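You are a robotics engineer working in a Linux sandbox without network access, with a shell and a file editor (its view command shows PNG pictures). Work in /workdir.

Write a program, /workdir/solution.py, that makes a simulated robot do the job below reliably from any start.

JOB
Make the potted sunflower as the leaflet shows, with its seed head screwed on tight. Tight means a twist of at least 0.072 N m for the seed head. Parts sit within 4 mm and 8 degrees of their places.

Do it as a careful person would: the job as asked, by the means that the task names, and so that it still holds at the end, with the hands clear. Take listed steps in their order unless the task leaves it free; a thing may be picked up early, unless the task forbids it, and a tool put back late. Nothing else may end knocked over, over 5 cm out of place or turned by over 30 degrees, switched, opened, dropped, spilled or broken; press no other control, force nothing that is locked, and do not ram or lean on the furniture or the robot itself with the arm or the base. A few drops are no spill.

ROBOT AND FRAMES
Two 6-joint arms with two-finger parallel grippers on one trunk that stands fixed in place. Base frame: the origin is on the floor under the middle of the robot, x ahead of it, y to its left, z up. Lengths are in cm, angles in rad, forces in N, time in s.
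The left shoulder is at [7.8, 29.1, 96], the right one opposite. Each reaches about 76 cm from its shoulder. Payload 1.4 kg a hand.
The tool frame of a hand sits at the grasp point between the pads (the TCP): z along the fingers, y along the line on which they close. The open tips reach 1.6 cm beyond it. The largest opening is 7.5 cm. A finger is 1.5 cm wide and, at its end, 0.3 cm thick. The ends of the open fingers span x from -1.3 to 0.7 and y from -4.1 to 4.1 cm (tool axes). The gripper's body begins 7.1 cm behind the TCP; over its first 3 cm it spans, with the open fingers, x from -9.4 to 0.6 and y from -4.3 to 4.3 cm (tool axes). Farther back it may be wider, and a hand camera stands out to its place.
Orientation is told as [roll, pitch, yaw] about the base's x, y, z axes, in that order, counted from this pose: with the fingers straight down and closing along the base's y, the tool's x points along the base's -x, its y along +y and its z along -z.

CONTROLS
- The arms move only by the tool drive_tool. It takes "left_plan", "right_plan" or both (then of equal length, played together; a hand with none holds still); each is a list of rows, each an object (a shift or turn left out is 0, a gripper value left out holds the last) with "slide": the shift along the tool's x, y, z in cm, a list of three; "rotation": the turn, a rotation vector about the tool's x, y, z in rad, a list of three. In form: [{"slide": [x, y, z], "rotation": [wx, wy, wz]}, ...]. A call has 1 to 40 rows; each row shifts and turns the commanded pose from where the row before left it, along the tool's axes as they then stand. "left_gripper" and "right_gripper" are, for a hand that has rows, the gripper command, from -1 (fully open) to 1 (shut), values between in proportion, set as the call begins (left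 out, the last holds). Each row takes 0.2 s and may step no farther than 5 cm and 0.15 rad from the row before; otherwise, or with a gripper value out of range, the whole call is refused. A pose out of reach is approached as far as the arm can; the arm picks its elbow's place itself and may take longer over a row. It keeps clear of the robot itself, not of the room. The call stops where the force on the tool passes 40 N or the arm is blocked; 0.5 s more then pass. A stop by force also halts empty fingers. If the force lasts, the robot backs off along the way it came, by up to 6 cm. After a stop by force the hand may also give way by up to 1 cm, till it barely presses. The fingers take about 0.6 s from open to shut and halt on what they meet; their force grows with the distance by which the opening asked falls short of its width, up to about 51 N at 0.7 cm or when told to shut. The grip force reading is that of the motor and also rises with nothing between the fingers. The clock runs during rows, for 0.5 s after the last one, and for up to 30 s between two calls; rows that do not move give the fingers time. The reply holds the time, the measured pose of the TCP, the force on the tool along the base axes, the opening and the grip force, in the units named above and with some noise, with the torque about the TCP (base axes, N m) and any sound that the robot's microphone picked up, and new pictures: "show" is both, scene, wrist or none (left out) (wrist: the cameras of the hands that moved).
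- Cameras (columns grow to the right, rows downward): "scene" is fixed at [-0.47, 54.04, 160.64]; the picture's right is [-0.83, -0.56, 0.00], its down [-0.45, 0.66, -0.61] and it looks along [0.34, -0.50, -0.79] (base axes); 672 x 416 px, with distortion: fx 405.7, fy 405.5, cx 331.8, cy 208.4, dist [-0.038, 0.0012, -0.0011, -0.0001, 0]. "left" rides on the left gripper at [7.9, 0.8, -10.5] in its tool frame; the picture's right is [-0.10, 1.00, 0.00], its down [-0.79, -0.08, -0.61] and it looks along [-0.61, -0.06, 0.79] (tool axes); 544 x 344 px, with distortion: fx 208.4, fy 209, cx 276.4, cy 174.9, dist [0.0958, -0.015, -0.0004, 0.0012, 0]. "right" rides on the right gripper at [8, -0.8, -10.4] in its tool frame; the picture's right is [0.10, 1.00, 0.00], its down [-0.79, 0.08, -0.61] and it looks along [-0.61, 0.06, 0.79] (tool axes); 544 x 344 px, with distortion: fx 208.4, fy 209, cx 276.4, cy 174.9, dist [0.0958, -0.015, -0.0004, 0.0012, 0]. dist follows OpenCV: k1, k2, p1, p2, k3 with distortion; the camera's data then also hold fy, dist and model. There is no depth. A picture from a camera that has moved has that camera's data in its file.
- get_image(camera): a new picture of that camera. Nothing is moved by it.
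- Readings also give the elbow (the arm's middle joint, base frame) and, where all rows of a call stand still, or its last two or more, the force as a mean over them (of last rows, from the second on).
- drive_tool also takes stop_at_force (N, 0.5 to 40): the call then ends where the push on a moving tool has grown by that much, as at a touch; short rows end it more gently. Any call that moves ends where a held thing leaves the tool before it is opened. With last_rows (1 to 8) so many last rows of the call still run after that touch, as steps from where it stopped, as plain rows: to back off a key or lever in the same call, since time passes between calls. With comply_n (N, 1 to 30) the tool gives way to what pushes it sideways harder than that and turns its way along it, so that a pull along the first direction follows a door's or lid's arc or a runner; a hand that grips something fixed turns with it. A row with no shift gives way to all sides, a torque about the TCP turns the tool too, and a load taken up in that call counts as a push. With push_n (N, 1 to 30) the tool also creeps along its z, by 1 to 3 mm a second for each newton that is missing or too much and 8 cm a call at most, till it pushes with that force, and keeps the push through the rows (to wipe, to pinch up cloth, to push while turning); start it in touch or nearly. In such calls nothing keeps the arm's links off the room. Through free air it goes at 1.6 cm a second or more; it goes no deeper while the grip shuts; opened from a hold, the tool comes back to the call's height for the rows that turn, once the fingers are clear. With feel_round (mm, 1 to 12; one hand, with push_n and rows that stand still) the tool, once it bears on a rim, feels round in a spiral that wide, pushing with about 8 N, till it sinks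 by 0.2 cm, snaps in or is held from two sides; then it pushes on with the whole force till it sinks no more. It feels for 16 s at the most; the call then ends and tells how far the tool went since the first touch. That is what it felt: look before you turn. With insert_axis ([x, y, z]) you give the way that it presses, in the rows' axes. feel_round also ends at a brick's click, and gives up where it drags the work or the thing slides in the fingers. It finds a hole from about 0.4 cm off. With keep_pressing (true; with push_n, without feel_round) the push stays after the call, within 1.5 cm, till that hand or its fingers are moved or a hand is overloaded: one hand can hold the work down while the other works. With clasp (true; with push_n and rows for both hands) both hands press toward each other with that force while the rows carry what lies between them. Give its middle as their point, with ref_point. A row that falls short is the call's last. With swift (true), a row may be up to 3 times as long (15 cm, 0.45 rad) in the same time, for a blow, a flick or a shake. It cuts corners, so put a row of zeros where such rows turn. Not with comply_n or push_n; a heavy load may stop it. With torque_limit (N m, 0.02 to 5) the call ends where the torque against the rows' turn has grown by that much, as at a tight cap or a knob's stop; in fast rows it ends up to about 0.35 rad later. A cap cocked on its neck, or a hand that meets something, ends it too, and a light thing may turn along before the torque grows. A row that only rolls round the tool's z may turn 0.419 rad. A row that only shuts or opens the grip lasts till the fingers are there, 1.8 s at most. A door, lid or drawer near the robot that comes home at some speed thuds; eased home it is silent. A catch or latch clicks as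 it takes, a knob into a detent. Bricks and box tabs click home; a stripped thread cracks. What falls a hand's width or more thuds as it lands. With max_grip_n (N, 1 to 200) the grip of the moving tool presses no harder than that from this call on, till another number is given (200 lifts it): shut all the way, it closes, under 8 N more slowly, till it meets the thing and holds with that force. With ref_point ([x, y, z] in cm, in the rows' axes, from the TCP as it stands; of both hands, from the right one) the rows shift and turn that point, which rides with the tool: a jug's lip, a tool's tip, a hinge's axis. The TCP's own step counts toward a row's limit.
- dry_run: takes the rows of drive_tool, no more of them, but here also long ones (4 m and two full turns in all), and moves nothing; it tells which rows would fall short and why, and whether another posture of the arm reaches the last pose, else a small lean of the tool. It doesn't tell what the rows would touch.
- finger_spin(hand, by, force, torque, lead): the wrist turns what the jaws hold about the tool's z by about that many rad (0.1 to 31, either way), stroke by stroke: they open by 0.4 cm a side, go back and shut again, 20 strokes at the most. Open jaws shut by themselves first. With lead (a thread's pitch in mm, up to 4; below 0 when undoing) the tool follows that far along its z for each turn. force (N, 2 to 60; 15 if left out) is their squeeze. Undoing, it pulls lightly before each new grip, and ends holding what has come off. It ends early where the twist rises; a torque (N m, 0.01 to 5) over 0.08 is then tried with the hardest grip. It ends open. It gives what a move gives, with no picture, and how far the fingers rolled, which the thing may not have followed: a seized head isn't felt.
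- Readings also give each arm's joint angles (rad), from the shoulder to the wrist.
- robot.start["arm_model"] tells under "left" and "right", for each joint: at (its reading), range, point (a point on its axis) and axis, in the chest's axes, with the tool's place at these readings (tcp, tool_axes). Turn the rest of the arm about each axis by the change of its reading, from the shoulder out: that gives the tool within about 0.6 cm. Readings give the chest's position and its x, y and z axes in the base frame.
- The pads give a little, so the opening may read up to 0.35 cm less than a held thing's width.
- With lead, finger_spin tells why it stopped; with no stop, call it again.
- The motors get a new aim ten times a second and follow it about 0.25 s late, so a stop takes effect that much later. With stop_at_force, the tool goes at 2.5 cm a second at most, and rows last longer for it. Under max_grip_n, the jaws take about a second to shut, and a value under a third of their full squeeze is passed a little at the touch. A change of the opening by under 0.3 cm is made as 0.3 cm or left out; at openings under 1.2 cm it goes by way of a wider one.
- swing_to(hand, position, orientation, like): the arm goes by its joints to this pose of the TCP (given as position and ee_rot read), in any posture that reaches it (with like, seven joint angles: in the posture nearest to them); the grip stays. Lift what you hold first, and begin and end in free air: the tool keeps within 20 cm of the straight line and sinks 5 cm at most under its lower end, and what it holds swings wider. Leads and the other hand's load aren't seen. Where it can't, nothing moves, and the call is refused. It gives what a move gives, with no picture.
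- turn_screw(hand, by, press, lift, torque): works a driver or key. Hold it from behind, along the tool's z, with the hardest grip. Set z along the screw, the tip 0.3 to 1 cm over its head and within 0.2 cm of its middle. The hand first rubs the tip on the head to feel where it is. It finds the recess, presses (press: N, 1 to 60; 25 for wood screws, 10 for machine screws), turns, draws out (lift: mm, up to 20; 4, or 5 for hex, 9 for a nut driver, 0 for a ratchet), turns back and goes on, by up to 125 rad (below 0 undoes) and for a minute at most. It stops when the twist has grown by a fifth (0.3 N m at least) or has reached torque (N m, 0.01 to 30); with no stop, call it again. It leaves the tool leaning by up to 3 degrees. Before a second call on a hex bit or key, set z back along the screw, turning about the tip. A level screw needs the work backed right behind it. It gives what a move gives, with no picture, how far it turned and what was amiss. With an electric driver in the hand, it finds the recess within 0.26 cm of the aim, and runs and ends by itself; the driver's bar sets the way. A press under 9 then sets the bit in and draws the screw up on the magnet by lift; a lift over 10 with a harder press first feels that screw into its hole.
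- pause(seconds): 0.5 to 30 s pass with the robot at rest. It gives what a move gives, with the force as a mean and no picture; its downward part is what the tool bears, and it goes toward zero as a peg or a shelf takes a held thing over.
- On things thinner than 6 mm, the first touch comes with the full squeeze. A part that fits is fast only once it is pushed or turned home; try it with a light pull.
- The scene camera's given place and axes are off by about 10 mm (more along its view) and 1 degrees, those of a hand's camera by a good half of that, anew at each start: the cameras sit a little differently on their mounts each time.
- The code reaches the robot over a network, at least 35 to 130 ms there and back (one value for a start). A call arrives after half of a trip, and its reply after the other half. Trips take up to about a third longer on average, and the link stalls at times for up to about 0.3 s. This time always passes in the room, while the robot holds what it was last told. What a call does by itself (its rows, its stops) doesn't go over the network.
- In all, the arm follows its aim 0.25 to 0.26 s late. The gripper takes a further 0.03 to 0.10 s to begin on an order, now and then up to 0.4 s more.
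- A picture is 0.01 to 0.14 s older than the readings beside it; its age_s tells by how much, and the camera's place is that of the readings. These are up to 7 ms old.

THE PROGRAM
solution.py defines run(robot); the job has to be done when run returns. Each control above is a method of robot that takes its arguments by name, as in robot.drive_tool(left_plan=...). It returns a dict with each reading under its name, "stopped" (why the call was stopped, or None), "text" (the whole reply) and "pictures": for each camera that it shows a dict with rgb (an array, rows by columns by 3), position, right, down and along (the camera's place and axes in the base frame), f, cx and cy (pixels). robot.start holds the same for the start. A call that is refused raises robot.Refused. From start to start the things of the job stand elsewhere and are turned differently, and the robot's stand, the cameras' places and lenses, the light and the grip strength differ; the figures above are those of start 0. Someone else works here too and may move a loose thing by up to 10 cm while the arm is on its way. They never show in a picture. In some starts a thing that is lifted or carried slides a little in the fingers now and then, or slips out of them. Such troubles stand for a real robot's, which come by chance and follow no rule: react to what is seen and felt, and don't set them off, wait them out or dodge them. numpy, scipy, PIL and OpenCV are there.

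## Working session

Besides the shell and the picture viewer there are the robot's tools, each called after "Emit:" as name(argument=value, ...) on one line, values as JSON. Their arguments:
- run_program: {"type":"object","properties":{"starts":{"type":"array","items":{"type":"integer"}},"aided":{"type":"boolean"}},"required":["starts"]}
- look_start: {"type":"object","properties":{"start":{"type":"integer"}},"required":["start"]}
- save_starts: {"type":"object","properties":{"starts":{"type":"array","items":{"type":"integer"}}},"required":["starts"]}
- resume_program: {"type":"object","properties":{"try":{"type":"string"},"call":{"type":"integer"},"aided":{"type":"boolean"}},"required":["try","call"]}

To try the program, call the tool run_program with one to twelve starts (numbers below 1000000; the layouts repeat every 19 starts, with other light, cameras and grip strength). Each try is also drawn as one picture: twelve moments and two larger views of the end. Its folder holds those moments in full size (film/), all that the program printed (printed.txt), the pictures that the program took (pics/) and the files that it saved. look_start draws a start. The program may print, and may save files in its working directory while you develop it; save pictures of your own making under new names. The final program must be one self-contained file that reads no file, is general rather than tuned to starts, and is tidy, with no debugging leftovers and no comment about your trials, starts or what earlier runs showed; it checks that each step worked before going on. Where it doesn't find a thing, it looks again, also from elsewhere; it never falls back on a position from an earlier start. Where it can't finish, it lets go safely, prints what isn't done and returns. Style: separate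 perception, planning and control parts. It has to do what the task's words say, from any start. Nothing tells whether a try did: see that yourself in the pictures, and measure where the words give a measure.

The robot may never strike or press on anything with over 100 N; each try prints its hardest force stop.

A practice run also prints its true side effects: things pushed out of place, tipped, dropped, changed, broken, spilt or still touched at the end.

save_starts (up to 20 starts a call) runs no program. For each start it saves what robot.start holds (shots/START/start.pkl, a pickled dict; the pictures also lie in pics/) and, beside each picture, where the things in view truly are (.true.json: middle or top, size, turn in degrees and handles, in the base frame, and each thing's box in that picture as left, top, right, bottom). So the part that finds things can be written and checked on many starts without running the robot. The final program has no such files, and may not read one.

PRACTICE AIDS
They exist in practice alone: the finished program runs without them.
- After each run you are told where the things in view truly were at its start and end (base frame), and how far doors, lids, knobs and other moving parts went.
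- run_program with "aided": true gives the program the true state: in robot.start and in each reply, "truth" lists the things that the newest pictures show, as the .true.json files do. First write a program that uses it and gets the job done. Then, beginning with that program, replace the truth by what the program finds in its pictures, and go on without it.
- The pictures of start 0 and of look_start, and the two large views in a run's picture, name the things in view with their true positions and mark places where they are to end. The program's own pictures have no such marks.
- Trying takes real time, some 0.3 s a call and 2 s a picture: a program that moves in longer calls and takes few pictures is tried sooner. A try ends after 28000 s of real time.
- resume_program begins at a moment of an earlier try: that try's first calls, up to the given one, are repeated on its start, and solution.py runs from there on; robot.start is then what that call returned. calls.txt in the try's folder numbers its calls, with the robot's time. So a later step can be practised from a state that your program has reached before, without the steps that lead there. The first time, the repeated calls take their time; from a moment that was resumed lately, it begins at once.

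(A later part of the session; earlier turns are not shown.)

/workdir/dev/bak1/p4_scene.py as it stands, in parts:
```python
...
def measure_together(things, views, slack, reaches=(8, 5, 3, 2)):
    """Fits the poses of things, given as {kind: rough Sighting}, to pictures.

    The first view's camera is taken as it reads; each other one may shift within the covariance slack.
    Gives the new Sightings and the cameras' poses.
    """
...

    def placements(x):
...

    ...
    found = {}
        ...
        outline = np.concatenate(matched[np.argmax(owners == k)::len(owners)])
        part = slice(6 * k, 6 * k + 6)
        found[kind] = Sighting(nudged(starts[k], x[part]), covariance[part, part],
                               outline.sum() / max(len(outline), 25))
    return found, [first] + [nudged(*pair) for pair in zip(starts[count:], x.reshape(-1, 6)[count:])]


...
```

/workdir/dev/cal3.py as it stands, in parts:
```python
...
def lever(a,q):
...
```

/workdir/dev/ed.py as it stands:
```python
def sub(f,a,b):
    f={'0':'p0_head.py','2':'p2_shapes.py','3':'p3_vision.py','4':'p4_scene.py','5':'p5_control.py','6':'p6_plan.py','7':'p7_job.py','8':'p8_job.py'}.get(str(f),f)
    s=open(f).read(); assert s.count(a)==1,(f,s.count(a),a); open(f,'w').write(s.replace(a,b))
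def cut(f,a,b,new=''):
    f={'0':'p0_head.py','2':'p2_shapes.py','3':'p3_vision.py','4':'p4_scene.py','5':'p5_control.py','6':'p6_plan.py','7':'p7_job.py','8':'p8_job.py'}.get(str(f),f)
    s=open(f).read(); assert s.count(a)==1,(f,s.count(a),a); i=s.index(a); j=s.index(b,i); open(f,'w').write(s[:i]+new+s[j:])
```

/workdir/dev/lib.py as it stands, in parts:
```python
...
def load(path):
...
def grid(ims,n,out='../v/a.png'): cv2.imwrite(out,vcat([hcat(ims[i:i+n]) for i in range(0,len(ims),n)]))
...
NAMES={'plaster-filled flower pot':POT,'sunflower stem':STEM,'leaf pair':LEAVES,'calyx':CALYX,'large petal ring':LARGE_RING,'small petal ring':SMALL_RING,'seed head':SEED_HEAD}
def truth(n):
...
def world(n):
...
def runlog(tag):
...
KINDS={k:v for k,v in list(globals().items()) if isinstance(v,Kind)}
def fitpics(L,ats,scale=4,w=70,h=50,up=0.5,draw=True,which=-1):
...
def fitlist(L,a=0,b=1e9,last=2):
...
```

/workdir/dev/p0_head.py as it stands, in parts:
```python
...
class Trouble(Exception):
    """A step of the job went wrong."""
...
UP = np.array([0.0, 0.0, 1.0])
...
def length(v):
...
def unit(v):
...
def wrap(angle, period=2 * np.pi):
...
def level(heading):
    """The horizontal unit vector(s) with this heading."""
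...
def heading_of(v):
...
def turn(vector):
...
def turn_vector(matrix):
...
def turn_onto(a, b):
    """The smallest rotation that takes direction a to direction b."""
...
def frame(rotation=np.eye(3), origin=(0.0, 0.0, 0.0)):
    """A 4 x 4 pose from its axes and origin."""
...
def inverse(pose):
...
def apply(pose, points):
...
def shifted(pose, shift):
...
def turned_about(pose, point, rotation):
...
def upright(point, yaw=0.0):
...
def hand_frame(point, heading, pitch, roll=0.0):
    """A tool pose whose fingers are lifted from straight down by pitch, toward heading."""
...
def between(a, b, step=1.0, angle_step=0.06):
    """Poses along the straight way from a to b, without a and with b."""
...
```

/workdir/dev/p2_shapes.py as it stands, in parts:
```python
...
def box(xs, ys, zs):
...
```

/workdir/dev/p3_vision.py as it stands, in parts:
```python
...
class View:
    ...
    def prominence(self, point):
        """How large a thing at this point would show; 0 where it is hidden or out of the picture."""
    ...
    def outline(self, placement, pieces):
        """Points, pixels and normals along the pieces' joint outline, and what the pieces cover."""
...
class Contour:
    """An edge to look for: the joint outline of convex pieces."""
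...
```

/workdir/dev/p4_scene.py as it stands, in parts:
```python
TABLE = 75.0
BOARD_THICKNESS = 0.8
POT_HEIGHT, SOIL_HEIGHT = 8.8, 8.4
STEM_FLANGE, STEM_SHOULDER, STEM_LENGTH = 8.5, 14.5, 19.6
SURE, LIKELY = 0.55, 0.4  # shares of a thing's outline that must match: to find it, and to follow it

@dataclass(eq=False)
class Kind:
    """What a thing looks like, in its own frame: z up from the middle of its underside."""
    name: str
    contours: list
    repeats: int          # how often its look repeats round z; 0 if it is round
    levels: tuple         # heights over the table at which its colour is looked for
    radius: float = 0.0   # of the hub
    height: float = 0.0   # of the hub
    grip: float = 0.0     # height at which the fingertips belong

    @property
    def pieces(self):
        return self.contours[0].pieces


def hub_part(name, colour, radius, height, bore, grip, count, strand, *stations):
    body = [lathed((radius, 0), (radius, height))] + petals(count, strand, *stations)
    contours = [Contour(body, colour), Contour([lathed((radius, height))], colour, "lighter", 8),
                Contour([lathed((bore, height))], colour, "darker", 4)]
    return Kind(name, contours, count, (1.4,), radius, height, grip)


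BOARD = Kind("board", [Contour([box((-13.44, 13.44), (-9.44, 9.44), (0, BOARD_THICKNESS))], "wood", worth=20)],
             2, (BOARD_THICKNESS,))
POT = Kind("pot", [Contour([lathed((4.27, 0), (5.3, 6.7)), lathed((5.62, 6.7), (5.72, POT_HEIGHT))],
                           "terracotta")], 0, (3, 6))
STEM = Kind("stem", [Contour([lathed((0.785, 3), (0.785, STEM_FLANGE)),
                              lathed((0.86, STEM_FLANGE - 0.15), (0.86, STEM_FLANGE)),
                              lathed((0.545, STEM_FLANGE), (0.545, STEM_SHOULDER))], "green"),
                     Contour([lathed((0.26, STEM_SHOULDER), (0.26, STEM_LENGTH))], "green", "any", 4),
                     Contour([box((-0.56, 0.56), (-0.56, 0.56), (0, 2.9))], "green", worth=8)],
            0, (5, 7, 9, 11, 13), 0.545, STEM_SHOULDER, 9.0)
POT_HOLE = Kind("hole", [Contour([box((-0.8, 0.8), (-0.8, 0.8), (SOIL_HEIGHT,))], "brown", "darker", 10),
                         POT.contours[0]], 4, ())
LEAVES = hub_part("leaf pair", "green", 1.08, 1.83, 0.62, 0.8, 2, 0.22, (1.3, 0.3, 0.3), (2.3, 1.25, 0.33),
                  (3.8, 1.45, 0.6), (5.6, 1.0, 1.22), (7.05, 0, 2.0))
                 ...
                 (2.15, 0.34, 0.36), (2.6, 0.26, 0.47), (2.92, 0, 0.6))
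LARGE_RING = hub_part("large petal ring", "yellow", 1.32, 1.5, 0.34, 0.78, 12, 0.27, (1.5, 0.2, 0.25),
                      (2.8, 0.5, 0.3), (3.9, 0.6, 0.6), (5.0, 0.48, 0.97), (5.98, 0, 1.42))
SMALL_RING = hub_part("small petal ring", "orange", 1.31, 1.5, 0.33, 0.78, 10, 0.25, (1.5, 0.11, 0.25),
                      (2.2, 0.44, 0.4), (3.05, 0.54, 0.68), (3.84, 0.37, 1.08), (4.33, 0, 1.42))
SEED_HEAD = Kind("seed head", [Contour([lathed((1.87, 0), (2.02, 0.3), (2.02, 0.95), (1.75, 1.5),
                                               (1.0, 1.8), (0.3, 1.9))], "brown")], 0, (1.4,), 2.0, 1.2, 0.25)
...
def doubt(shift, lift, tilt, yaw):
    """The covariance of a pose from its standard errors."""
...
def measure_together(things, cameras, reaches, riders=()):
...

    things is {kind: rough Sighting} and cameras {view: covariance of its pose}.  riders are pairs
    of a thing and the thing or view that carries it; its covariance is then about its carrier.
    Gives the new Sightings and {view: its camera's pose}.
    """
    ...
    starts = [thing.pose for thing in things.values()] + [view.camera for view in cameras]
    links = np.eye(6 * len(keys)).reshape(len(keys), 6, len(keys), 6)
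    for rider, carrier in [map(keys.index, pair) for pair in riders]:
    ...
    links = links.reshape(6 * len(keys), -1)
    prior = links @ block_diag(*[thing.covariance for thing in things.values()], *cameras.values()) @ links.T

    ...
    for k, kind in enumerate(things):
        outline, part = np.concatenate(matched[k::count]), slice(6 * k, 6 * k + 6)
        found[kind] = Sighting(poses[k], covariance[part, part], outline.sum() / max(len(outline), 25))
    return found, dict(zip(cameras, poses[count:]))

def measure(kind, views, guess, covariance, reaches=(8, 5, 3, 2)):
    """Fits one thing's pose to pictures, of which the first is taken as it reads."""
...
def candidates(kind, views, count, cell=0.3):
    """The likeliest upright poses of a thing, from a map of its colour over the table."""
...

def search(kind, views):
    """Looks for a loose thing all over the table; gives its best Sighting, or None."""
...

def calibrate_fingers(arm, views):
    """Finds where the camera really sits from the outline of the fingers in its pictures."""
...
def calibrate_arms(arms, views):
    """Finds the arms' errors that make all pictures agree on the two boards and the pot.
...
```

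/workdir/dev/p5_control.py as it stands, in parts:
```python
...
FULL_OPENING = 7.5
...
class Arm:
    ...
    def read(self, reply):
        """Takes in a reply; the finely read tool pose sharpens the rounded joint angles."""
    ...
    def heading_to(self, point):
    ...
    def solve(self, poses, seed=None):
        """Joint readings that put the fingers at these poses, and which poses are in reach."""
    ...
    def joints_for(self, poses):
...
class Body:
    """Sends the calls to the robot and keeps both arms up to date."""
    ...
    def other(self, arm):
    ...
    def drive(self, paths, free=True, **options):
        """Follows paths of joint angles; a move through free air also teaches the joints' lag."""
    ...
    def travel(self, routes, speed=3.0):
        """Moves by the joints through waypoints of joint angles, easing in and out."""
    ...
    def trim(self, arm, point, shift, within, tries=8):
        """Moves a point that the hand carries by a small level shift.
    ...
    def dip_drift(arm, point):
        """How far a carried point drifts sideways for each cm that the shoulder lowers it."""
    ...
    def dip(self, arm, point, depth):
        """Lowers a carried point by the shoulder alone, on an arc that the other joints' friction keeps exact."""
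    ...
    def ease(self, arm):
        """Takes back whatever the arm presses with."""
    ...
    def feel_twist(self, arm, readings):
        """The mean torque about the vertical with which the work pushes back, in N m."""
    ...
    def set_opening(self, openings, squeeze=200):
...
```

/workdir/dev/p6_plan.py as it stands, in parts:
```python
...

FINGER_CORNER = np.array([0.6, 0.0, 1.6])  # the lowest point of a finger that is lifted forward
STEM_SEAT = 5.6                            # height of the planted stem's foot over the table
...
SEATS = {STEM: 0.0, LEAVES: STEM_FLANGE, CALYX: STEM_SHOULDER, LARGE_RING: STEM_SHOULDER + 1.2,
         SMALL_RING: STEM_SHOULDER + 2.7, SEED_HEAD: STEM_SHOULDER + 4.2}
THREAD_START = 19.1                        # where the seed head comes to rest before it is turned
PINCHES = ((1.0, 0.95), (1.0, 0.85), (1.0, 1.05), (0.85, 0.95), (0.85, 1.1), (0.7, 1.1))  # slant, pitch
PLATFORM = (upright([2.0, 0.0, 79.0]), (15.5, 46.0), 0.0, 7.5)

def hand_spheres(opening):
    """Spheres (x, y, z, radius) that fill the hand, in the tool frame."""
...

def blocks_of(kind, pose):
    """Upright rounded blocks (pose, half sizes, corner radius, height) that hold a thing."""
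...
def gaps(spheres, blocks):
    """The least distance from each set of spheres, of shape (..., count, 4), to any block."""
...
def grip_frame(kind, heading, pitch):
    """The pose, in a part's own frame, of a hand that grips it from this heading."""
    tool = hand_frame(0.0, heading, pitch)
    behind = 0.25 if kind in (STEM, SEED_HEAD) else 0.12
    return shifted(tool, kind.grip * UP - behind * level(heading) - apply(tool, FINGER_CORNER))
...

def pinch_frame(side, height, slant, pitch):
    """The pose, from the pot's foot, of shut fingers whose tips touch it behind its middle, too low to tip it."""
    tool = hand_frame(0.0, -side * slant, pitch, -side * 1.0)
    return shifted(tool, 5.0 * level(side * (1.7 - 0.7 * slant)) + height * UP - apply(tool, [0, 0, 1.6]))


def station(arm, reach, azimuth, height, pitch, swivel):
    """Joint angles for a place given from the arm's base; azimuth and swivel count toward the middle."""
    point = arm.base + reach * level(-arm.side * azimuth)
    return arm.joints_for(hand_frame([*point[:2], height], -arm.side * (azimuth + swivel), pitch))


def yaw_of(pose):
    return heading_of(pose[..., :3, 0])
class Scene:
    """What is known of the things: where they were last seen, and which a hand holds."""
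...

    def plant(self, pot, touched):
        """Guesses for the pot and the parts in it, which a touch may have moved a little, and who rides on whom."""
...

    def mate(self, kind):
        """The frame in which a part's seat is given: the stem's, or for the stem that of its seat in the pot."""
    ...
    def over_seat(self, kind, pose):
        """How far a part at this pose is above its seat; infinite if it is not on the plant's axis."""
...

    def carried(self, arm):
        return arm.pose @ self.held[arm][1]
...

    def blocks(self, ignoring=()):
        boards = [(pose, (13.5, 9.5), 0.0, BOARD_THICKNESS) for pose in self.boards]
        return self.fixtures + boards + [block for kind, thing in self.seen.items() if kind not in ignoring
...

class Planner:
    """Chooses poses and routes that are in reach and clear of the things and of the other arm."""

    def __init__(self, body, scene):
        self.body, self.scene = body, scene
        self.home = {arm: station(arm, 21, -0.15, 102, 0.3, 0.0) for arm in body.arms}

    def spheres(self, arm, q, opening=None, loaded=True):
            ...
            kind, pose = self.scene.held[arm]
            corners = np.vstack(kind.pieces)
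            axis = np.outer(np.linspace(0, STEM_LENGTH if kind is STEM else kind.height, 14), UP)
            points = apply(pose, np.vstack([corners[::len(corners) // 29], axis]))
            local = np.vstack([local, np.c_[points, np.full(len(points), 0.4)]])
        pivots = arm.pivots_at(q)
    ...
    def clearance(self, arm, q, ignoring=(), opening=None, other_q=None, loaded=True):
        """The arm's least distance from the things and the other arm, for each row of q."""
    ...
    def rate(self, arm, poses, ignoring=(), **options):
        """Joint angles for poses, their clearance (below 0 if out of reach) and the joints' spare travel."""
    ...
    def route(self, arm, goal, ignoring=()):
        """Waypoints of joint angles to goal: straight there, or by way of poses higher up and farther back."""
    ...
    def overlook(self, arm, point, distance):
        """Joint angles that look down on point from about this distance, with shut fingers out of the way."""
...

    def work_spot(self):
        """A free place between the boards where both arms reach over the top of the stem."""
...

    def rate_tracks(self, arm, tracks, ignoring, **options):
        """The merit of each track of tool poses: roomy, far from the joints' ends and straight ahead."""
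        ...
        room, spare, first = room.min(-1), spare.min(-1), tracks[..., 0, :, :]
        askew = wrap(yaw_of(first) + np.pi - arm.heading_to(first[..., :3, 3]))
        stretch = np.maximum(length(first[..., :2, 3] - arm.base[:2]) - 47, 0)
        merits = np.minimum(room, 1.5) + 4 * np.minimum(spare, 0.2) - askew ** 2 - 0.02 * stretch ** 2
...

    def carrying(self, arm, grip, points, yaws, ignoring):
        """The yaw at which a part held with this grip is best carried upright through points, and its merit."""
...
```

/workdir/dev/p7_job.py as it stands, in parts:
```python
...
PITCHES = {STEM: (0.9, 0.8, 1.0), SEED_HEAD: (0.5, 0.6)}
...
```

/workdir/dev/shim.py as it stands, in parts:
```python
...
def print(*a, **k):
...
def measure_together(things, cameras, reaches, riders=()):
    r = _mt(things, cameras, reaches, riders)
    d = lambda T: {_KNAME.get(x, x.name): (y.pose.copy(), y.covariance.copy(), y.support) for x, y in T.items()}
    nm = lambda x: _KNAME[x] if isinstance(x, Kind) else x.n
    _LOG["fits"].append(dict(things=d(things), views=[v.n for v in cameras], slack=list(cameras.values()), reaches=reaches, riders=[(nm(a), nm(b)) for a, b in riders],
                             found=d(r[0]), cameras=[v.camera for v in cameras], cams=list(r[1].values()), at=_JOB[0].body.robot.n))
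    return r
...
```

View /workdir/v/a.png

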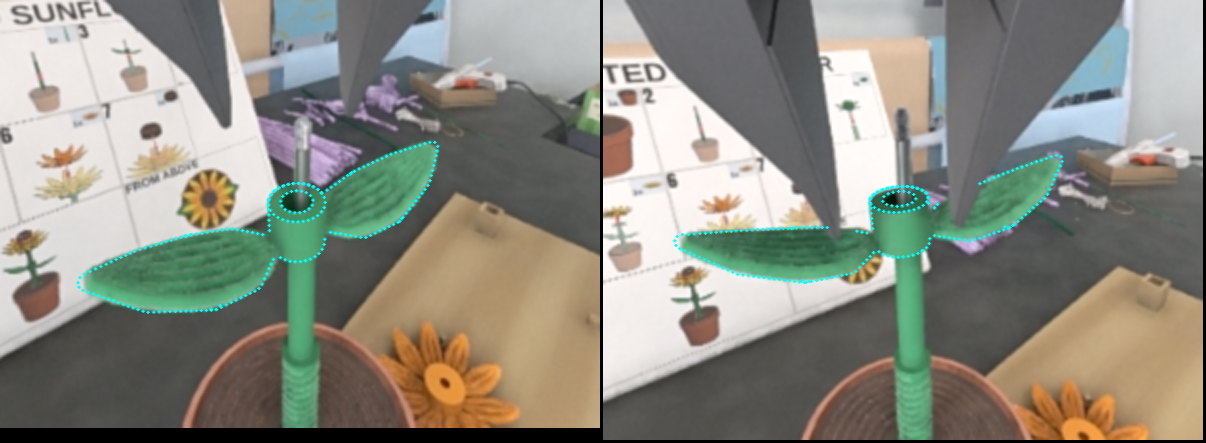

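```bash
cd /workdir/dev; cat > t1.py <<'E'
from lib import *
for run in sorted(glob.glob('../runs/0[12]*/log.pkl')):
    L=pickle.load(open(run,'rb'))
    if not isinstance(L,dict) or 'views' not in L or not L['views'] or 'held' not in L['views'][0]: continue
    seq={}
    for v in L['views']:
        for a,h in v['held'].items():
            s=seq.setdefault((a,h[0]),[])
            if not s or np.abs(s[-1]-h[1]).max()>1e-9: s.append(h[1])
    for (a,k),s in seq.items():
        if len(s)<3: continue
        c=lambda P: turn(-UP*yaw_of(inverse(s[0])))@apply(inverse(P),FINGER_CORNER)
        g=lambda P: apply(P,KINDS[k].grip*UP)
        d=[g(P)-g(s[0]) for P in s[1:4]]; ray=unit(FINGER_CORNER-[7.9,0,-10.5])
        print(run[8:19],a[0],k[:6].ljust(6),'along',np.round([x@ray for x in d],2),'y',np.round([g(P)[1] for P in s[:8]],2),'ny',np.round([P[1,2] for P in s[:4]],2))
E
python3 t1.py | sort -k3,3 | cut -c1-200 | head -70
```

```text
016_start0/ l CALYX  along [-0.01 -0.02  0.  ] y [-0.05 -0.05 -0.05 -0.04 -0.05 -0.04] ny [0.   0.01 0.01 0.  ]
017_start0/ l CALYX  along [-0.14 -0.14 -0.13] y [-0.04 -0.01 -0.02 -0.02 -0.02 -0.02 -0.02 -0.02] ny [-0.01 -0.01 -0.01 -0.01]
017_start4/ l CALYX  along [-0.11 -0.09 -0.01] y [-0.05 -0.03 -0.03 -0.04 -0.04 -0.04 -0.03 -0.03] ny [ 0.01 -0.    0.   -0.  ]
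019_start3/ l CALYX  along [0.02 0.03 0.02] y [-0.06 -0.03 -0.01  0.   -0.01 -0.01 -0.01 -0.02] ny [ 0. -0.  0.  0.]
019_start4/ l CALYX  along [-0.07 -0.08 -0.06] y [-0.04 -0.03 -0.05 -0.05] ny [-0.02 -0.01 -0.01 -0.02]
024_start2/ l CALYX  along [-0.11 -0.11 -0.1 ] y [-0.01 -0.01 -0.01 -0.01 -0.01 -0.  ] ny [-0.02 -0.02 -0.02 -0.02]
024_start3/ l CALYX  along [-0.   -0.01 -0.  ] y [-0.02 -0.02 -0.02 -0.02 -0.03 -0.03] ny [ 0.   -0.02 -0.02 -0.02]
016_start0/ l LARGE_ along [-0.03 -0.03 -0.04] y [-0.05 -0.04 -0.05 -0.05 -0.05 -0.05 -0.05 -0.04] ny [0.   0.01 0.01 0.01]
017_start0/ l LARGE_ along [-0.04 -0.02 -0.01] y [-0.05 -0.04 -0.05 -0.05 -0.06 -0.04] ny [0. 0. 0. 0.]
017_start4/ l LARGE_ along [-0.08 -0.08 -0.08] y [-0.03 -0.03 -0.03 -0.02 -0.03] ny [-0.04 -0.05 -0.05 -0.05]
024_start2/ l LARGE_ along [0.12 0.02 0.01] y [ 0.02 -0.01 -0.02 -0.02 -0.02 -0.02 -0.02 -0.02] ny [-0.    0.05  0.05  0.04]
024_start3/ l LARGE_ along [-0.04 -0.01 -0.01] y [ 0.01  0.   -0.   -0.    0.    0.01  0.  ] ny [-0.07 -0.07 -0.06 -0.06]
016_start0/ r LEAVES along [-0.14 -0.19 -0.3 ] y [0.19 0.16 0.15 0.14 0.14 0.14 0.12 0.1 ] ny [-0.19 -0.19 -0.18 -0.18]
017_start0/ r LEAVES along [-0.01 -0.17 -0.08] y [0.04 0.04 0.03 0.04 0.05 0.04 0.05 0.03] ny [-0.02 -0.02 -0.03 -0.03]
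017_start1/ l LEAVES along [0. 0. 0.] y [-0.1  -0.1  -0.1  -0.1  -0.1  -0.14 -0.14 -0.14] ny [0.01 0.01 0.01 0.01]
017_start4/ l LEAVES along [-0.07 -0.18 -0.19] y [-0.04 -0.09 -0.04 -0.06 -0.07 -0.08 -0.08 -0.06] ny [-0.05 -0.03 -0.02 -0.02]
019_start1/ r LEAVES along [ 0.    0.   -0.03] y [-0.    0.06  0.04  0.03  0.03  0.06  0.05  0.05] ny [-0.01 -0.01 -0.01 -0.01]
019_start3/ r LEAVES along [-0.06 -0.12 -0.15] y [0.   0.   0.02 0.03 0.05 0.03 0.04 0.02] ny [0.   0.01 0.01 0.02]
019_start4/ l LEAVES along [-0.05 -0.11 -0.16] y [-0.04 -0.07 -0.09 -0.09 -0.09 -0.11 -0.12 -0.09] ny [-0.04 -0.01  0.02  0.02]
024_start0/ r LEAVES along [-0.04 -0.04 -0.06] y [0.04 0.03 0.04 0.03 0.03 0.02 0.02 0.02] ny [-0.01 -0.02 -0.02 -0.02]
024_start2/ r LEAVES along [-0.19 -0.19 -0.17] y [-0.05  0.01  0.02  0.03  0.02] ny [-0.04 -0.02 -0.02 -0.03]
024_start3/ r LEAVES along [-0.08 -0.08 -0.09] y [-0.    0.02  0.02  0.02 -0.   -0.04 -0.01  0.03] ny [-0. -0.  0.  0.]
024_start6/ r LEAVES along [-0.08 -0.09 -0.08] y [ 0.01  0.02  0.03  0.01 -0.15 -0.18 -0.23 -0.27] ny [0.02 0.01 0.01 0.01]
017_start0/ l SEED_H along [-0.07 -0.06 -0.09] y [-0.09 -0.05 -0.06 -0.04] ny [0.03 0.02 0.02 0.01]
020_start0/ l SEED_H along [-0.12 -0.07 -0.05] y [-0.07 -0.05 -0.09 -0.1  -0.1  -0.02] ny [0.02 0.02 0.01 0.01]
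021_start0/ l SEED_H along [-0.02 -0.01 -0.02] y [-0.01 -0.03  0.    0.01 -0.02 -0.02 -0.08 -0.07] ny [-0.02  0.01 -0.02 -0.02]
024_start3/ l SEED_H along [ 0.05 -0.03 -0.07] y [-0.02  0.09  0.04  0.01  0.01  0.  ] ny [-0.04 -0.07 -0.07 -0.06]
016_start0/ r SMALL_ along [0.04 0.07 0.08] y [ 0.02  0.03  0.02  0.02 -0.    0.01  0.01  0.  ] ny [0.01 0.01 0.01 0.  ]
017_start0/ r SMALL_ along [-0.03 -0.05 -0.01] y [0.02 0.03 0.03 0.04 0.03 0.01 0.02 0.02] ny [-0.01 -0.02 -0.01 -0.01]
017_start4/ r SMALL_ along [ 0.05 -0.02  0.06] y [-0.03 -0.04 -0.05 -0.02 -0.02 -0.01 -0.  ] ny [0.04 0.05 0.04 0.03]
024_start2/ r SMALL_ along [0.02 0.01] y [0.02 0.02 0.02] ny [-0.01 -0.01 -0.01]
024_start3/ r SMALL_ along [0.27 0.28 0.29] y [0.02 0.06 0.06 0.06 0.07 0.06] ny [ 0.02 -0.   -0.01 -0.01]
014_start0/ r STEM   along [0.37 0.37 0.4 ] y [-0.07  0.01 -0.01 -0.03 -0.03 -0.03 -0.02 -0.02] ny [-0.  0. -0. -0.]
016_start0/ r STEM   along [0.24 0.32 0.4 ] y [-0.04 -0.    0.    0.01  0.01  0.04] ny [0. 0. 0. 0.]
017_start0/ r STEM   along [0.28 0.36 0.39] y [0.06 0.03 0.04 0.05 0.05 0.07] ny [-0.02 -0.03 -0.03 -0.03]
017_start1/ r STEM   along [0.49 0.47 0.43] y [-0.02  0.01 -0.    0.    0.  ] ny [ 0.   -0.   -0.01 -0.01]
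017_start2/ r STEM   along [0.71 0.7  0.72] y [0.01 0.01 0.02 0.02 0.03 0.02] ny [ 0.01 -0.   -0.   -0.  ]
017_start4/ r STEM   along [0.8  0.84 0.83] y [-0.    0.03  0.04  0.03  0.03  0.03  0.03  0.02] ny [ 0. -0. -0. -0.]
019_start0/ r STEM   along [0.25 0.38 0.46] y [0.02 0.04 0.04 0.04 0.05 0.05 0.06 0.08] ny [ 0.01  0.01 -0.   -0.01]
019_start1/ r STEM   along [0.23 0.14 0.07] y [0.03 0.03 0.03 0.03] ny [-0.   -0.01 -0.01 -0.01]
019_start3/ r STEM   along [-0.03 -0.01  0.02] y [0.07 0.09 0.07 0.05 0.08 0.04 0.07] ny [ 0.01  0.    0.   -0.  ]
019_start4/ r STEM   along [0.33 0.2  0.22] y [-0.01  0.05  0.03  0.02 -0.01] ny [ 0.01  0.   -0.01 -0.01]
019_start5/ r STEM   along [0.23 0.26 0.41] y [0.04 0.06 0.07 0.07 0.06 0.07 0.06 0.08] ny [-0.01 -0.   -0.   -0.  ]
024_start0/ r STEM   along [0.38 0.47 0.47] y [-0.    0.04  0.07  0.1   0.1   0.01] ny [0.01 0.   0.01 0.01]
024_start2/ r STEM   along [0.18 0.04 0.01] y [0.01 0.04 0.02 0.02 0.01 0.01] ny [-0.  0. -0. -0.]
024_start3/ r STEM   along [0.32 0.3  0.28] y [0.03 0.05 0.06 0.07 0.07 0.06 0.05 0.07] ny [-0.   -0.01 -0.01 -0.01]
024_start6/ r STEM   along [0.42 0.27 0.06] y [0.04 0.07 0.06 0.03 0.06] ny [ 0.01  0.    0.   -0.01]
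```

```bash
cd /workdir/dev; cat > t1.py <<'E'
from lib import *
L=runlog('024_start3')
for v in L['views']:
    if 135<v['n']<205:
        t=v['truth']['leaf pair']; s=v['truth']['sunflower stem']; print(v['n'],t['centre'],t.get('tilt'),t['yaw'],t['foot_top_z'],s['centre'],s['tilt'])
fitlist(L,140,165)
L=runlog('024_start2')
for v in L['views']:
    if 205<v['n']<262:
        t=v['truth']['large petal ring']; s=v['truth']['sunflower stem']; print(v['n'],t['centre'],t.get('tilt'),t['yaw'],t['foot_top_z'],s['centre'],s['tilt'])
fitlist(L,225,250)
E
python3 t1.py | cut -c1-200 | head -90
```

```text
138 [40.0, -0.6, 96.6] 1 -91.0 [95.3, 97.8] [40.1, -0.6, 90.4] 0
139 [40.0, -0.6, 96.6] 1 -91.0 [95.4, 97.8] [40.1, -0.6, 90.4] 0
146 [40.1, -0.6, 96.6] 1 -91.0 [95.4, 97.8] [40.1, -0.6, 90.4] 0
147 [40.1, -0.6, 96.6] 1 -91.0 [95.4, 97.8] [40.1, -0.6, 90.4] 0
149 [40.1, -0.7, 96.6] 1 -91.0 [95.4, 97.9] [40.1, -0.6, 90.4] 0
150 [40.1, -0.7, 96.6] 1 -91.0 [95.4, 97.9] [40.1, -0.6, 90.4] 0
155 [40.1, -0.6, 96.7] 1 -91.0 [95.4, 97.9] [40.1, -0.6, 90.4] 0
156 [40.1, -0.6, 96.7] 1 -91.0 [95.4, 97.9] [40.1, -0.6, 90.4] 0
158 [40.1, -0.6, 95.3] 3 -91.0 [93.9, 96.7] [40.1, -0.6, 90.4] 0
159 [40.1, -0.6, 95.3] 3 -91.0 [93.9, 96.7] [40.1, -0.6, 90.4] 0
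164 [40.2, -0.8, 90.2] 1 -91.0 [89.0, 91.5] [40.2, -0.7, 90.4] 1
165 [40.2, -0.8, 90.2] 1 -91.0 [89.0, 91.5] [40.2, -0.7, 90.4] 1
171 [40.2, -0.8, 90.2] 1 -91.0 [89.0, 91.5] [40.2, -0.7, 90.4] 1
173 [40.2, -0.8, 90.2] 1 -91.0 [89.0, 91.5] [40.2, -0.7, 90.4] 1
175 [40.5, -0.4, 90.2] 3 -90.0 [88.8, 91.6] [40.5, -0.3, 90.4] 3
177 [40.3, -0.3, 90.2] 3 -90.0 [88.8, 91.6] [40.4, -0.3, 90.4] 3
179 [40.4, -0.2, 90.2] 4 -90.0 [88.7, 91.7] [40.4, -0.1, 90.4] 4
181 [40.1, -0.3, 90.2] 3 -90.0 [88.8, 91.6] [40.2, -0.2, 90.4] 3
183 [40.2, -0.1, 90.2] 4 -90.0 [88.6, 91.8] [40.3, -0.1, 90.4] 4
185 [40.2, -0.3, 90.2] 3 -90.0 [88.8, 91.7] [40.2, -0.2, 90.4] 3
187 [40.3, -0.1, 90.2] 4 -90.0 [88.6, 91.8] [40.3, 0.0, 90.4] 4
189 [40.2, -0.2, 90.2] 3 -90.0 [88.7, 91.7] [40.2, -0.2, 90.4] 3
191 [40.4, -0.1, 90.2] 4 -89.0 [88.6, 91.8] [40.4, 0.0, 90.4] 4
199 [40.3, -0.5, 90.2] 1 -90.0 [89.0, 91.4] [40.3, -0.5, 90.4] 1
200 [40.3, -0.5, 90.2] 1 -90.0 [89.0, 91.4] [40.3, -0.5, 90.4] 1
147 STEM [39.94 -0.27 80.6 ] [ 0.001 -0.004] 0.90 LEAVE [39.97 -0.39 95.53] [-0.012  0.021] 0.75 [-0.02  0.07  0.01] [0.06 0.02 0.  ]
150 STEM [39.99 -0.24 80.6 ] [ 0.001 -0.004] 0.88 LEAVE [40.01 -0.36 95.57] [-0.017  0.022] 0.78 [-0.02  0.06  0.03] [ 0.08 -0.02  0.01]
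156 STEM [40.02 -0.23 80.6 ] [-0.    -0.003] 0.88 LEAVE [39.99 -0.29 95.62] [-0.011  0.021] 0.77 [ 0.01 -0.    0.04] [-0.01  0.09 -0.01]
159 STEM [40.08 -0.21 80.6 ] [-0.002  0.001] 0.89 LEAVE [40.06 -0.3  94.21] [0.011 0.043] 0.79 [ 0.02  0.03 -0.05] [-0.1   0.09 -0.03]
165 STEM [40.1  -0.12 80.6 ] [ 0.007 -0.02 ] 0.84 LEAVE [40.16 -0.35 89.52] [-0.033 -0.059] 0.76 [ 0.31 -0.45 -0.1 ] [ 0.1  -0.13  0.2 ]
207 [34.8, 30.5, 76.6] 0 -117.0 [75.8, 77.5] [33.7, -6.4, 90.4] 0
209 [34.8, 30.5, 76.6] 0 -117.0 [75.8, 77.5] [33.7, -6.4, 90.4] 0
211 [34.8, 30.5, 76.6] 0 -117.0 [75.8, 77.5] [33.7, -6.4, 90.4] 0
213 [34.8, 30.5, 76.6] 0 -117.0 [75.8, 77.5] [33.7, -6.4, 90.4] 0
218 [34.8, 30.5, 76.6] 0 -117.0 [75.8, 77.5] [33.7, -6.4, 90.4] 0
220 [34.8, 30.5, 76.6] 0 -117.0 [75.8, 77.5] [33.7, -6.4, 90.4] 0
222 [34.8, 30.5, 76.6] 0 -117.0 [75.8, 77.5] [33.7, -6.4, 90.4] 0
224 [34.9, 30.5, 76.6] 0 -117.0 [75.8, 77.5] [33.7, -6.4, 90.4] 0
226 [34.9, 30.5, 76.7] 0 -117.0 [75.8, 77.5] [33.7, -6.4, 90.4] 0
228 [35.0, 30.4, 76.6] 0 -116.0 [75.8, 77.5] [33.7, -6.4, 90.4] 0
232 [33.8, -6.1, 102.9] 1 -171.0 [102.0, 103.9] [33.7, -6.4, 90.4] 0
233 [33.8, -6.1, 102.9] 1 -171.0 [102.0, 103.9] [33.7, -6.4, 90.4] 0
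245 [34.7, 30.3, 76.6] 0 -108.0 [75.8, 77.5] [33.7, -6.4, 90.4] 0
246 [34.7, 30.3, 76.6] 0 -108.0 [75.8, 77.5] [33.7, -6.4, 90.4] 0
250 [34.7, 30.3, 76.6] 0 -108.0 [75.8, 77.5] [33.7, -6.4, 90.4] 0
252 [34.7, 30.3, 76.6] 0 -108.0 [75.8, 77.5] [33.7, -6.4, 90.4] 0
254 [34.7, 30.3, 76.6] 0 -108.0 [75.8, 77.5] [33.7, -6.4, 90.4] 0
256 [34.7, 30.3, 76.6] 0 -108.0 [75.8, 77.5] [33.7, -6.4, 90.4] 0
261 [34.7, 30.3, 76.6] 0 -108.0 [75.8, 77.5] [33.7, -6.4, 90.4] 0
226 LARGE [34.57 30.55 75.71] [-0.002 -0.002] 0.78 [ 0. -0.  0.]
228 LARGE [34.7  30.45 75.7 ] [0.001 0.002] 0.78 [-0.  0.  0.]
233 STEM [33.44 -6.27 80.6 ] [ 0.001 -0.006] 0.38 LARGE [ 33.53  -6.12 102.09] [ 0.006 -0.006] 0.87 [ 0.12 -0.02 -0.09] [-0.12  0.05  0.24]
246 STEM [33.48 -6.27 80.6 ] [-0.013  0.008] 0.57 LARGE [33.16 -6.12 95.59] [-0.008  0.04 ] 0.03 [0.28 0.05 0.19] [0.13 0.51 0.12]
246 STEM [33.47 -6.24 80.6 ] [-0.006 -0.001] 0.65 LARGE [33.29 -6.22 97.5 ] [-0.006 -0.001] 0.00 [0.2  0.07 0.04] [0.2  0.27 0.26]
246 STEM [33.45 -6.23 80.6 ] [ 0.001 -0.002] 0.65 LARGE [33.38 -6.24 98.71] [ 0.001 -0.002] 0.00 [ 0.31  0.03 -0.02] [0.24 0.27 0.19]
246 STEM [33.44 -6.22 80.6 ] [ 0.001 -0.003] 0.66 LARGE [33.39 -6.25 99.91] [ 0.001 -0.003] 0.00 [ 0.32  0.02 -0.03] [0.24 0.26 0.19]
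```

```bash
cd /workdir/dev; cat > t1.py <<'E'
from lib import *
L=runlog('024_start2')
for f in L['fits']:
    if f['at'] in (233,): print({k:round(x[2],2) for k,x in f['found'].items()})
ims=fitpics(L,[233],scale=2,w=150,h=170,up=12,which=1)
grid(ims,2)
E
python3 t1.py | cut -c1-200 | head -90
```

```text
{'POT': np.float64(0.2), 'STEM': np.float64(0.38), 'LEAVES': np.float64(0.76), 'CALYX': np.float64(0.69), 'LARGE_RING': np.float64(0.87)}
```

View /workdir/v/a.png

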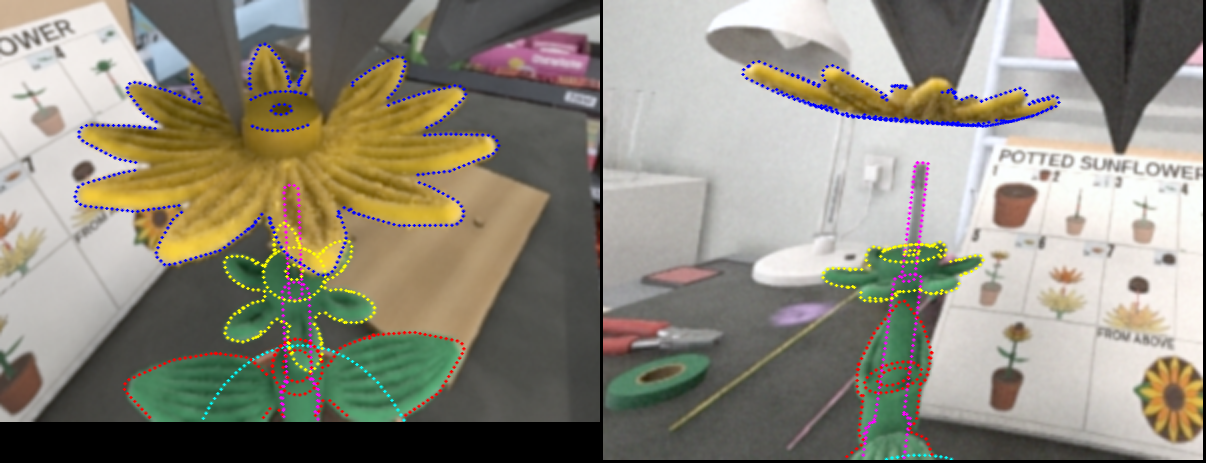

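```bash
cd /workdir/dev; cp -r . ../bak3 2>/dev/null; cat > t1.py <<'E'
from lib import *
b,sc,pl=world(0); arm=b.right; sc.seen={}; sc.boards=[]; sc.fixtures=sc.fixtures[:2]
print(arm.chain.low,arm.chain.high)
for head in (0,0.8,1.57,2.0):
  print('heading',head)
  for p in (-0.5,-0.35,-0.2,0,0.3,0.6):
    rs=np.arange(18,60,2.)
    T=np.array([[hand_frame([arm.base[0]+r,arm.base[1],z],head,p) for z in (77,82)] for r in rs])
    q,room,sp=pl.rate(arm,T,opening=3.0); ok=room.min(1)>0.1
    print('  ',p,rs[ok][[0,-1]] if ok.any() else None)
for p in (1.0,1.2,1.35,1.57,1.8):
  for head in (0,0.8):
    rs=np.arange(18,66,2.)
    T=np.array([[hand_frame([arm.base[0]+r,arm.base[1],z],head,p) for z in (87,92)] for r in rs])
    q,room,sp=pl.rate(arm,T,opening=3.0); ok=room.min(1)>0.1
    print('up',p,head,rs[ok][[0,-1]] if ok.any() else None)
for n in range(19):
    T=truth(n); print(n,[ (k[:12],np.round(t['centre'][:2]).astype(int).tolist()) for k,t in T.items() if k not in NAMES and 'board' not in k and t['centre'][0]<48 and abs(t['centre'][1])<52], [np.round(T[k]['centre'][:2]).tolist() for k in ('petal board','stem board')])
E
python3 t1.py | cut -c1-220
```

```text
[-2.583 -1.536  0.035 -1.536  0.035 -2.059] [3.019 2.059 3.054 1.536 3.107 2.059]
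heading 0
   -0.5 [18. 32.]
   -0.35 [18. 38.]
   -0.2 [18. 42.]
   0 [22. 48.]
   0.3 [26. 54.]
   0.6 [28. 58.]
heading 0.8
   -0.5 [18. 38.]
   -0.35 [18. 40.]
   -0.2 [18. 44.]
   0 [20. 48.]
   0.3 [22. 54.]
   0.6 [24. 58.]
heading 1.57
   -0.5 [18. 50.]
   -0.35 [18. 50.]
   -0.2 [18. 52.]
   0 [18. 52.]
   0.3 [18. 52.]
   0.6 [18. 50.]
heading 2.0
   -0.5 [22. 58.]
   -0.35 [22. 56.]
   -0.2 [22. 56.]
   0 [20. 54.]
   0.3 None
   0.6 None
up 1.0 0 [34. 64.]
up 1.0 0.8 [24. 64.]
up 1.2 0 [38. 64.]
up 1.2 0.8 [24. 64.]
up 1.35 0 [40. 64.]
up 1.35 0.8 [30. 64.]
up 1.57 0 [52. 64.]
up 1.57 0.8 [46. 64.]
up 1.8 0 None
up 1.8 0.8 None
0 [('glue gun plu', [31, -50])] [[41.0, 31.0], [43.0, -20.0]]
1 [('glue gun plu', [36, -50])] [[47.0, 30.0], [49.0, -16.0]]
2 [] [[32.0, 19.0], [35.0, -34.0]]
3 [] [[43.0, 24.0], [45.0, -32.0]]
4 [] [[35.0, 31.0], [36.0, -20.0]]
5 [] [[33.0, 20.0], [32.0, -31.0]]
6 [] [[40.0, 31.0], [43.0, -22.0]]
7 [] [[48.0, 26.0], [48.0, -27.0]]
8 [] [[31.0, 20.0], [33.0, -28.0]]
9 [('glue gun plu', [31, -50])] [[44.0, 32.0], [46.0, -19.0]]
10 [] [[43.0, 20.0], [47.0, -32.0]]
11 [('spare glue s', [48, 42])] [[33.0, 14.0], [31.0, -38.0]]
12 [] [[38.0, 26.0], [41.0, -25.0]]
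13 [('glue gun plu', [31, -45])] [[42.0, 39.0], [47.0, -12.0]]
14 [] [[49.0, 28.0], [51.0, -23.0]]
15 [] [[37.0, 20.0], [37.0, -32.0]]
16 [] [[37.0, 20.0], [41.0, -28.0]]
17 [('glue gun plu', [36, -50])] [[48.0, 30.0], [48.0, -23.0]]
18 [] [[37.0, 25.0], [38.0, -25.0]]
```

```bash
cd /workdir/dev; cat > e1.py <<'E'
from ed import *
# ---- scene fitting
sub(4,'''LEAVES = hub_part(''','''STEM_FOOT = Kind("foot", STEM.contours[2:], 4, ())
FALLEN = frame(turn([0, np.pi / 2, 0]), [-7.0, 0.0, 0.8])  # a stem that lies along x
FALLEN_STEM = Kind("fallen stem", [Contour([apply(FALLEN, piece) for piece in STEM.pieces], "green")], 1, (1.2,))
LEAVES = hub_part(''')
cut(4,'@dataclass\nclass Sighting','    @property\n    def point','''def lever(offset):
    """How a small shift and turn at one point show at another that is fixed to it at this offset."""
    return np.block([[np.eye(3), np.cross(np.eye(3), offset).T], [np.zeros((3, 3)), np.eye(3)]])


def matched_share(outlines):
    points = np.concatenate(outlines)
    return points.sum() / max(len(points), 25)


@dataclass
class Sighting:
    """Where a thing was seen, how surely, and for each picture how well its outline's points matched."""
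    pose: np.ndarray
    covariance: np.ndarray
    outlines: list = ()

    @property
    def support(self):
        return matched_share(self.outlines)

''')
sub(4,'''    of a thing and the thing or view that carries it; its covariance is then about its carrier.
''','''    of a thing and the thing or view that carries it, carriers first; its covariance is then about its carrier.
''')
cut(4,'    links = np.eye(6 * len(keys))','    prior = links','''    links = np.eye(6 * len(keys)).reshape(len(keys), 6, -1)
    for rider, carrier in [map(keys.index, pair) for pair in riders]:
        links[rider] += lever((starts[rider] - starts[carrier])[:3, 3]) @ links[carrier]
    links = np.vstack(links)
''')
sub(4,'''        outline, part = np.concatenate(matched[k::count]), slice(6 * k, 6 * k + 6)
        found[kind] = Sighting(poses[k], covariance[part, part], outline.sum() / max(len(outline), 25))
''','''        part = slice(6 * k, 6 * k + 6)
        found[kind] = Sighting(poses[k], covariance[part, part], matched[k::count])
''')
cut(4,'def search(kind, views):','def calibrate_fingers','''def search(kind, views, possible):
    """Looks for a loose thing wherever possible(point) holds; gives its best Sighting, or None."""
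    standing, lying = doubt(1, 0.15, 0.01, 0.01), doubt(1, 0.5, 0.2, 0.1)
    on_board = upright(BOARD_THICKNESS * UP)
    postures = {POT: [(POT, np.eye(4), standing)],
                STEM: [(STEM, on_board, standing), (FALLEN_STEM, shifted(FALLEN, 0.4 * UP), lying)]}
    found = []
    for look, posture, covariance in postures.get(kind, [(kind, on_board, lying)]):
        for pose in [pose for pose in candidates(look, views, 7) if possible(pose[:3, 3])][:4]:
            near = sorted(views, key=lambda view: -view.prominence(pose[:3, 3] + UP * np.mean(look.levels)))[:4]
            found.append(measure(kind, near, pose @ posture, covariance, (12, 8, 5, 3, 2)))
    found = [sighting for sighting in found if sighting.support > SURE]
    return max(found, key=lambda sighting: sighting.support, default=None)


''')
sub(4,'0.34, 0.78, 12','0.34, 0.86, 12'); sub(4,'0.33, 0.78, 10','0.33, 0.86, 10'); sub(4,'0.62, 0.8, 2','0.62, 0.75, 2')

# ---- planning
sub(6,'''PINCHES =''','''PITCHES = {STEM: (0.9, 0.8, 1.0), SEED_HEAD: (0.5, 0.6, 0.4)}  # of a hand that takes a part to its seat
USUAL_PITCHES, ANY_PITCHES = (0.5, 0.6, 0.7, 0.4), (0.1, 0.3, 0.5, 0.65, 0.8)
PINCHES =''')
sub(6,'''def hand_spheres(opening):''','''@dataclass
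class Unrest:
    """How far things may have moved since they were last seen, and how far off their edges are sought."""
    pot: float
    lean: float
    held: float
    camera: float
    reaches: tuple


STILL = Unrest(0.08, 0.008, 0.1, 0.2, (7, 4, 3, 2, 2))
TOUCHED = Unrest(0.08, 0.03, 0.25, 0.5, (16, 11, 7, 4, 3, 2, 2))
MOVED = Unrest(1.0, 0.03, 0.5, 0.5, (30, 22, 16, 11, 7, 4, 3, 2, 2))


def entry_height(kind):
    """The height, in its mate's frame, at which a part first meets its mate."""
    return SOIL_HEIGHT - STEM_SEAT if kind is STEM else STEM_LENGTH


def stands(kind, pose):
    """Whether this is the stem on its foot, which is met from the side; all else is met from above."""
    return kind is STEM and pose[2, 2] > 0.8


def hand_spheres(opening):''')
cut(6,'    behind = 0.25 if','def pinch_frame','''    behind = {STEM: -0.15, SEED_HEAD: 0.25}.get(kind, 0.12)
    return shifted(tool, kind.grip * UP - behind * level(heading) - apply(tool, FINGER_CORNER))


def fallen_grips(pose, any_way):
    """Poses, in a fallen stem's frame, of a hand that grips its thick part: leaning toward the tip, or any way."""
    down = heading_of(-pose[2, :3])
    leans = [(1.1, 0), (1.2, 0), (1.3, 0)]
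    leans += any_way * ([(pitch, 0) for pitch in (1.55, 1.85, 2.1)] + [(pitch, np.pi) for pitch in (1.0, 1.3, 1.6, 1.85)])
    tools = [(hand_frame(0.0, down + aside, pitch, roll), down + aside)
             for (pitch, roll), aside in product(leans, (0.0, -0.25, 0.25))]
    return [shifted(tool, 6 * UP + 0.3 * level(heading) - apply(tool, FINGERTIP)) for tool, heading in tools]


def backed_off(kind, pose, grip, distance):
    """The hand's pose on its way in to a grip."""
    way = level(yaw_of(pose @ grip)) if stands(kind, pose) else UP
    return shifted(pose @ grip, distance * way)


''')
sub(6,'height * UP - apply(tool, [0, 0, 1.6]))','height * UP - apply(tool, FINGERTIP))')
sub(6,'FINGER_CORNER = np.array','FINGERTIP = np.array([0.0, 0.0, 1.6])\nFINGER_CORNER = np.array')
cut(6,'def station(arm','def yaw_of','''def station(arm, reach, azimuth, height, pitch, swivel):
    """The tool pose for a place given from the arm's base; azimuth and swivel count toward the middle."""
    point = arm.base + reach * level(-arm.side * azimuth)
    return hand_frame([*point[:2], height], -arm.side * (azimuth + swivel), pitch)


''')
cut(6,'    def plant(self, pot, touched):','    def mate(','''    def plant(self, pot, unrest, turned):
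        """Guesses for the pot, turned by some angle, and for the parts in it; and who rides on whom."""
        foot, spin = np.r_[self.seen[POT].point[:2], TABLE], turn(UP * turned)
        spread = doubt(unrest.pot, 0.02, 0.002, 0.25 * unrest.pot)
        things, riders = {pot: Sighting(upright(foot, yaw_of(self.seen[POT].pose) + turned), spread)}, []
        for kind in self.built:
            if kind is STEM:
                pose = frame(spin @ self.seen[STEM].pose[:3, :3], foot + STEM_SEAT * UP)
                things[STEM] = Sighting(pose, doubt(0.08, 0.03, unrest.lean, 0.005))
            else:
                on_stem, spread = inverse(self.seen[STEM].pose) @ self.seen[kind].pose, doubt(0.02, 0.04, 0.01, 0.03)
                if unrest is not STILL:
                    on_stem = upright((on_stem[2, 3] if kind is SEED_HEAD else SEATS[kind]) * UP, yaw_of(on_stem))
                    spread = doubt(0.04, 0.1, 0.025, 0.15)
                things[kind] = Sighting(things[STEM].pose @ on_stem, spread)
            riders.append((kind, pot if kind is STEM else STEM))
        return things, riders

    def in_fingers(self, arm, slack):
        """A guess for what a hand holds: it may slide and turn between the pads, but its axis stays midway."""
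        kind, pose = self.held[arm]
        nip = apply(pose, apply(inverse(pose), FINGERTIP / 2)[2] * UP)
        pose = arm.pose @ shifted(pose, [0, -0.035 * arm.side - nip[1], 0])
        across, axis = np.outer(arm.pose[:3, 1], arm.pose[:3, 1]), np.outer(pose[:3, 2], pose[:3, 2])
        spread = block_diag(slack ** 2 * (np.eye(3) - across) + 0.03 ** 2 * across,
                            (0.3 * slack) ** 2 * (np.eye(3) - 0.999 * (kind is STEM) * axis))
        carry = lever(pose[:3, 3] - apply(arm.pose, nip))
        return Sighting(pose, carry @ spread @ carry.T)

''')
cut(6,'    def carried(self, arm):','    def blocks(','''    def on_plant(self, kind, pose):
        return self.over_seat(kind, pose) < entry_height(kind) - SEATS[kind] - 0.15

    def carried(self, arm):
        return arm.pose @ self.held[arm][1]

    def keep_off_leaflet(self):
        """The leaflet leans back from just behind the pot; that room is never entered."""
        pot = self.seen[POT].point
        self.fixtures += [(upright(pot + [19 + 0.33 * height, 0, height]), (10.0, 19.0), 0.0, 4.0)
                          for height in range(0, 24, 4)]

    def may_hold(self, point):
        """Whether a thing of the job may be at this point of the table."""
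        return point[0] < 68 and gaps(np.r_[point[:2], TABLE + 3.9, 0.0][None], self.fixtures) > 0

    def board_blocks(self):
        return [(pose, (13.5, 9.5), 0.0, BOARD_THICKNESS) for pose in self.boards]

    def board_corners(self):
        return np.array([apply(pose, box((-13.5, 13.5), (-9.5, 9.5), (0,))) for pose in self.boards])

    def thing_blocks(self, ignoring=()):
        return [block for kind, thing in self.seen.items() if kind not in ignoring
                for block in blocks_of(kind, thing.pose)]

''')
cut(6,'        boards = [(pose, (13.5, 9.5)','\n\nclass Planner','''        return self.fixtures + self.board_blocks() + self.thing_blocks(ignoring)
''')
sub(6,'{arm: station(arm, 21, -0.15, 102, 0.3, 0.0) for','{arm: arm.joints_for(station(arm, 21, -0.15, 102, 0.3, 0.0)) for')
cut(6,'    def work_spot(self):','    def rate_tracks','''    def reach_to(self, points):
        """How far points are from the farther arm."""
        return np.max([length((points - arm.base)[..., :2]) for arm in self.body.arms], 0)

    def work_spot(self):
        """A free place between the boards, not close to the parts, where both arms reach over the top of the stem."""
        scene, pot = self.scene, self.scene.seen[POT].point
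        front = np.sort(scene.board_corners()[..., 0])[:, :2].mean()
        spots = np.vstack([pot, *([x, y, TABLE] for x in np.arange(max(front + 3.5, 34), pot[0] - 2)
                                  for y in pot[1] + np.arange(-12, 13) if abs(y - pot[1]) < pot[0] - x)])
        track = np.linspace(np.tile(pot, (len(spots), 1)), spots, 8, axis=1) + 0.8 * UP
        room = gaps(np.concatenate([track, np.full(track.shape[:2] + (1,), 4.6)], -1)[:, 1:],
                    scene.board_blocks() + scene.thing_blocks([POT, *scene.built]))
        crowding = sum(np.maximum(17 - length(spots - thing.point), 0) for kind, thing in scene.seen.items()
                       if kind not in (POT, *scene.built))
        cost = (np.maximum(self.reach_to(spots), 46) + 0.15 * length(spots - pot) + 0.4 * crowding
                + 1.5 * np.maximum(3 - room, 0))
        cost[1:] += np.where(room[1:] < 0.7, np.inf, 2.0)
        return spots[np.argmin(cost)]

    def pull(self):
        """The shift that brings the pot toward its work spot, and each hand's pinch on it."""
        pot = self.scene.seen[POT].point
        whole = (self.work_spot() - pot) * [1, 1, 0]
        for share in (1.0, 0.75, 0.5):
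            pinches = {}
            for arm, height, (slant, pitch) in product(self.body.arms, (2.8, 3.7), PINCHES):
                pinch = pinch_frame(arm.side, height, slant, pitch)
                track = np.array([shifted(pinch, pot + part * share * whole + [0, arm.side * out, 0])
                                  for part, out in product(np.linspace(0, 1, 5), (0, 2.2))])
                if (arm not in pinches and self.rate(arm, track[:2], [POT], opening=0.0)[1].min() > 0.8
                        and self.rate(arm, track, [POT, *self.scene.built], opening=0.0)[1].min() > 0.8):
                    pinches[arm] = pinch
            if len(pinches) == 2:
                return share * whole, pinches
        return np.zeros(3), {}

''')
s=open('p6_plan.py').read(); s=s[:s.index('    def carrying(self')]+'''    def seat_track(self, kind):
        """The points over the plant between which a part is carried by hand."""
        heights = [entry_height(kind) + 2, SEATS[kind] + 1.6 * (kind is LEAVES)]
        return apply(self.scene.mate(kind), np.outer(heights, UP))

    def carrying(self, arm, kind, grip):
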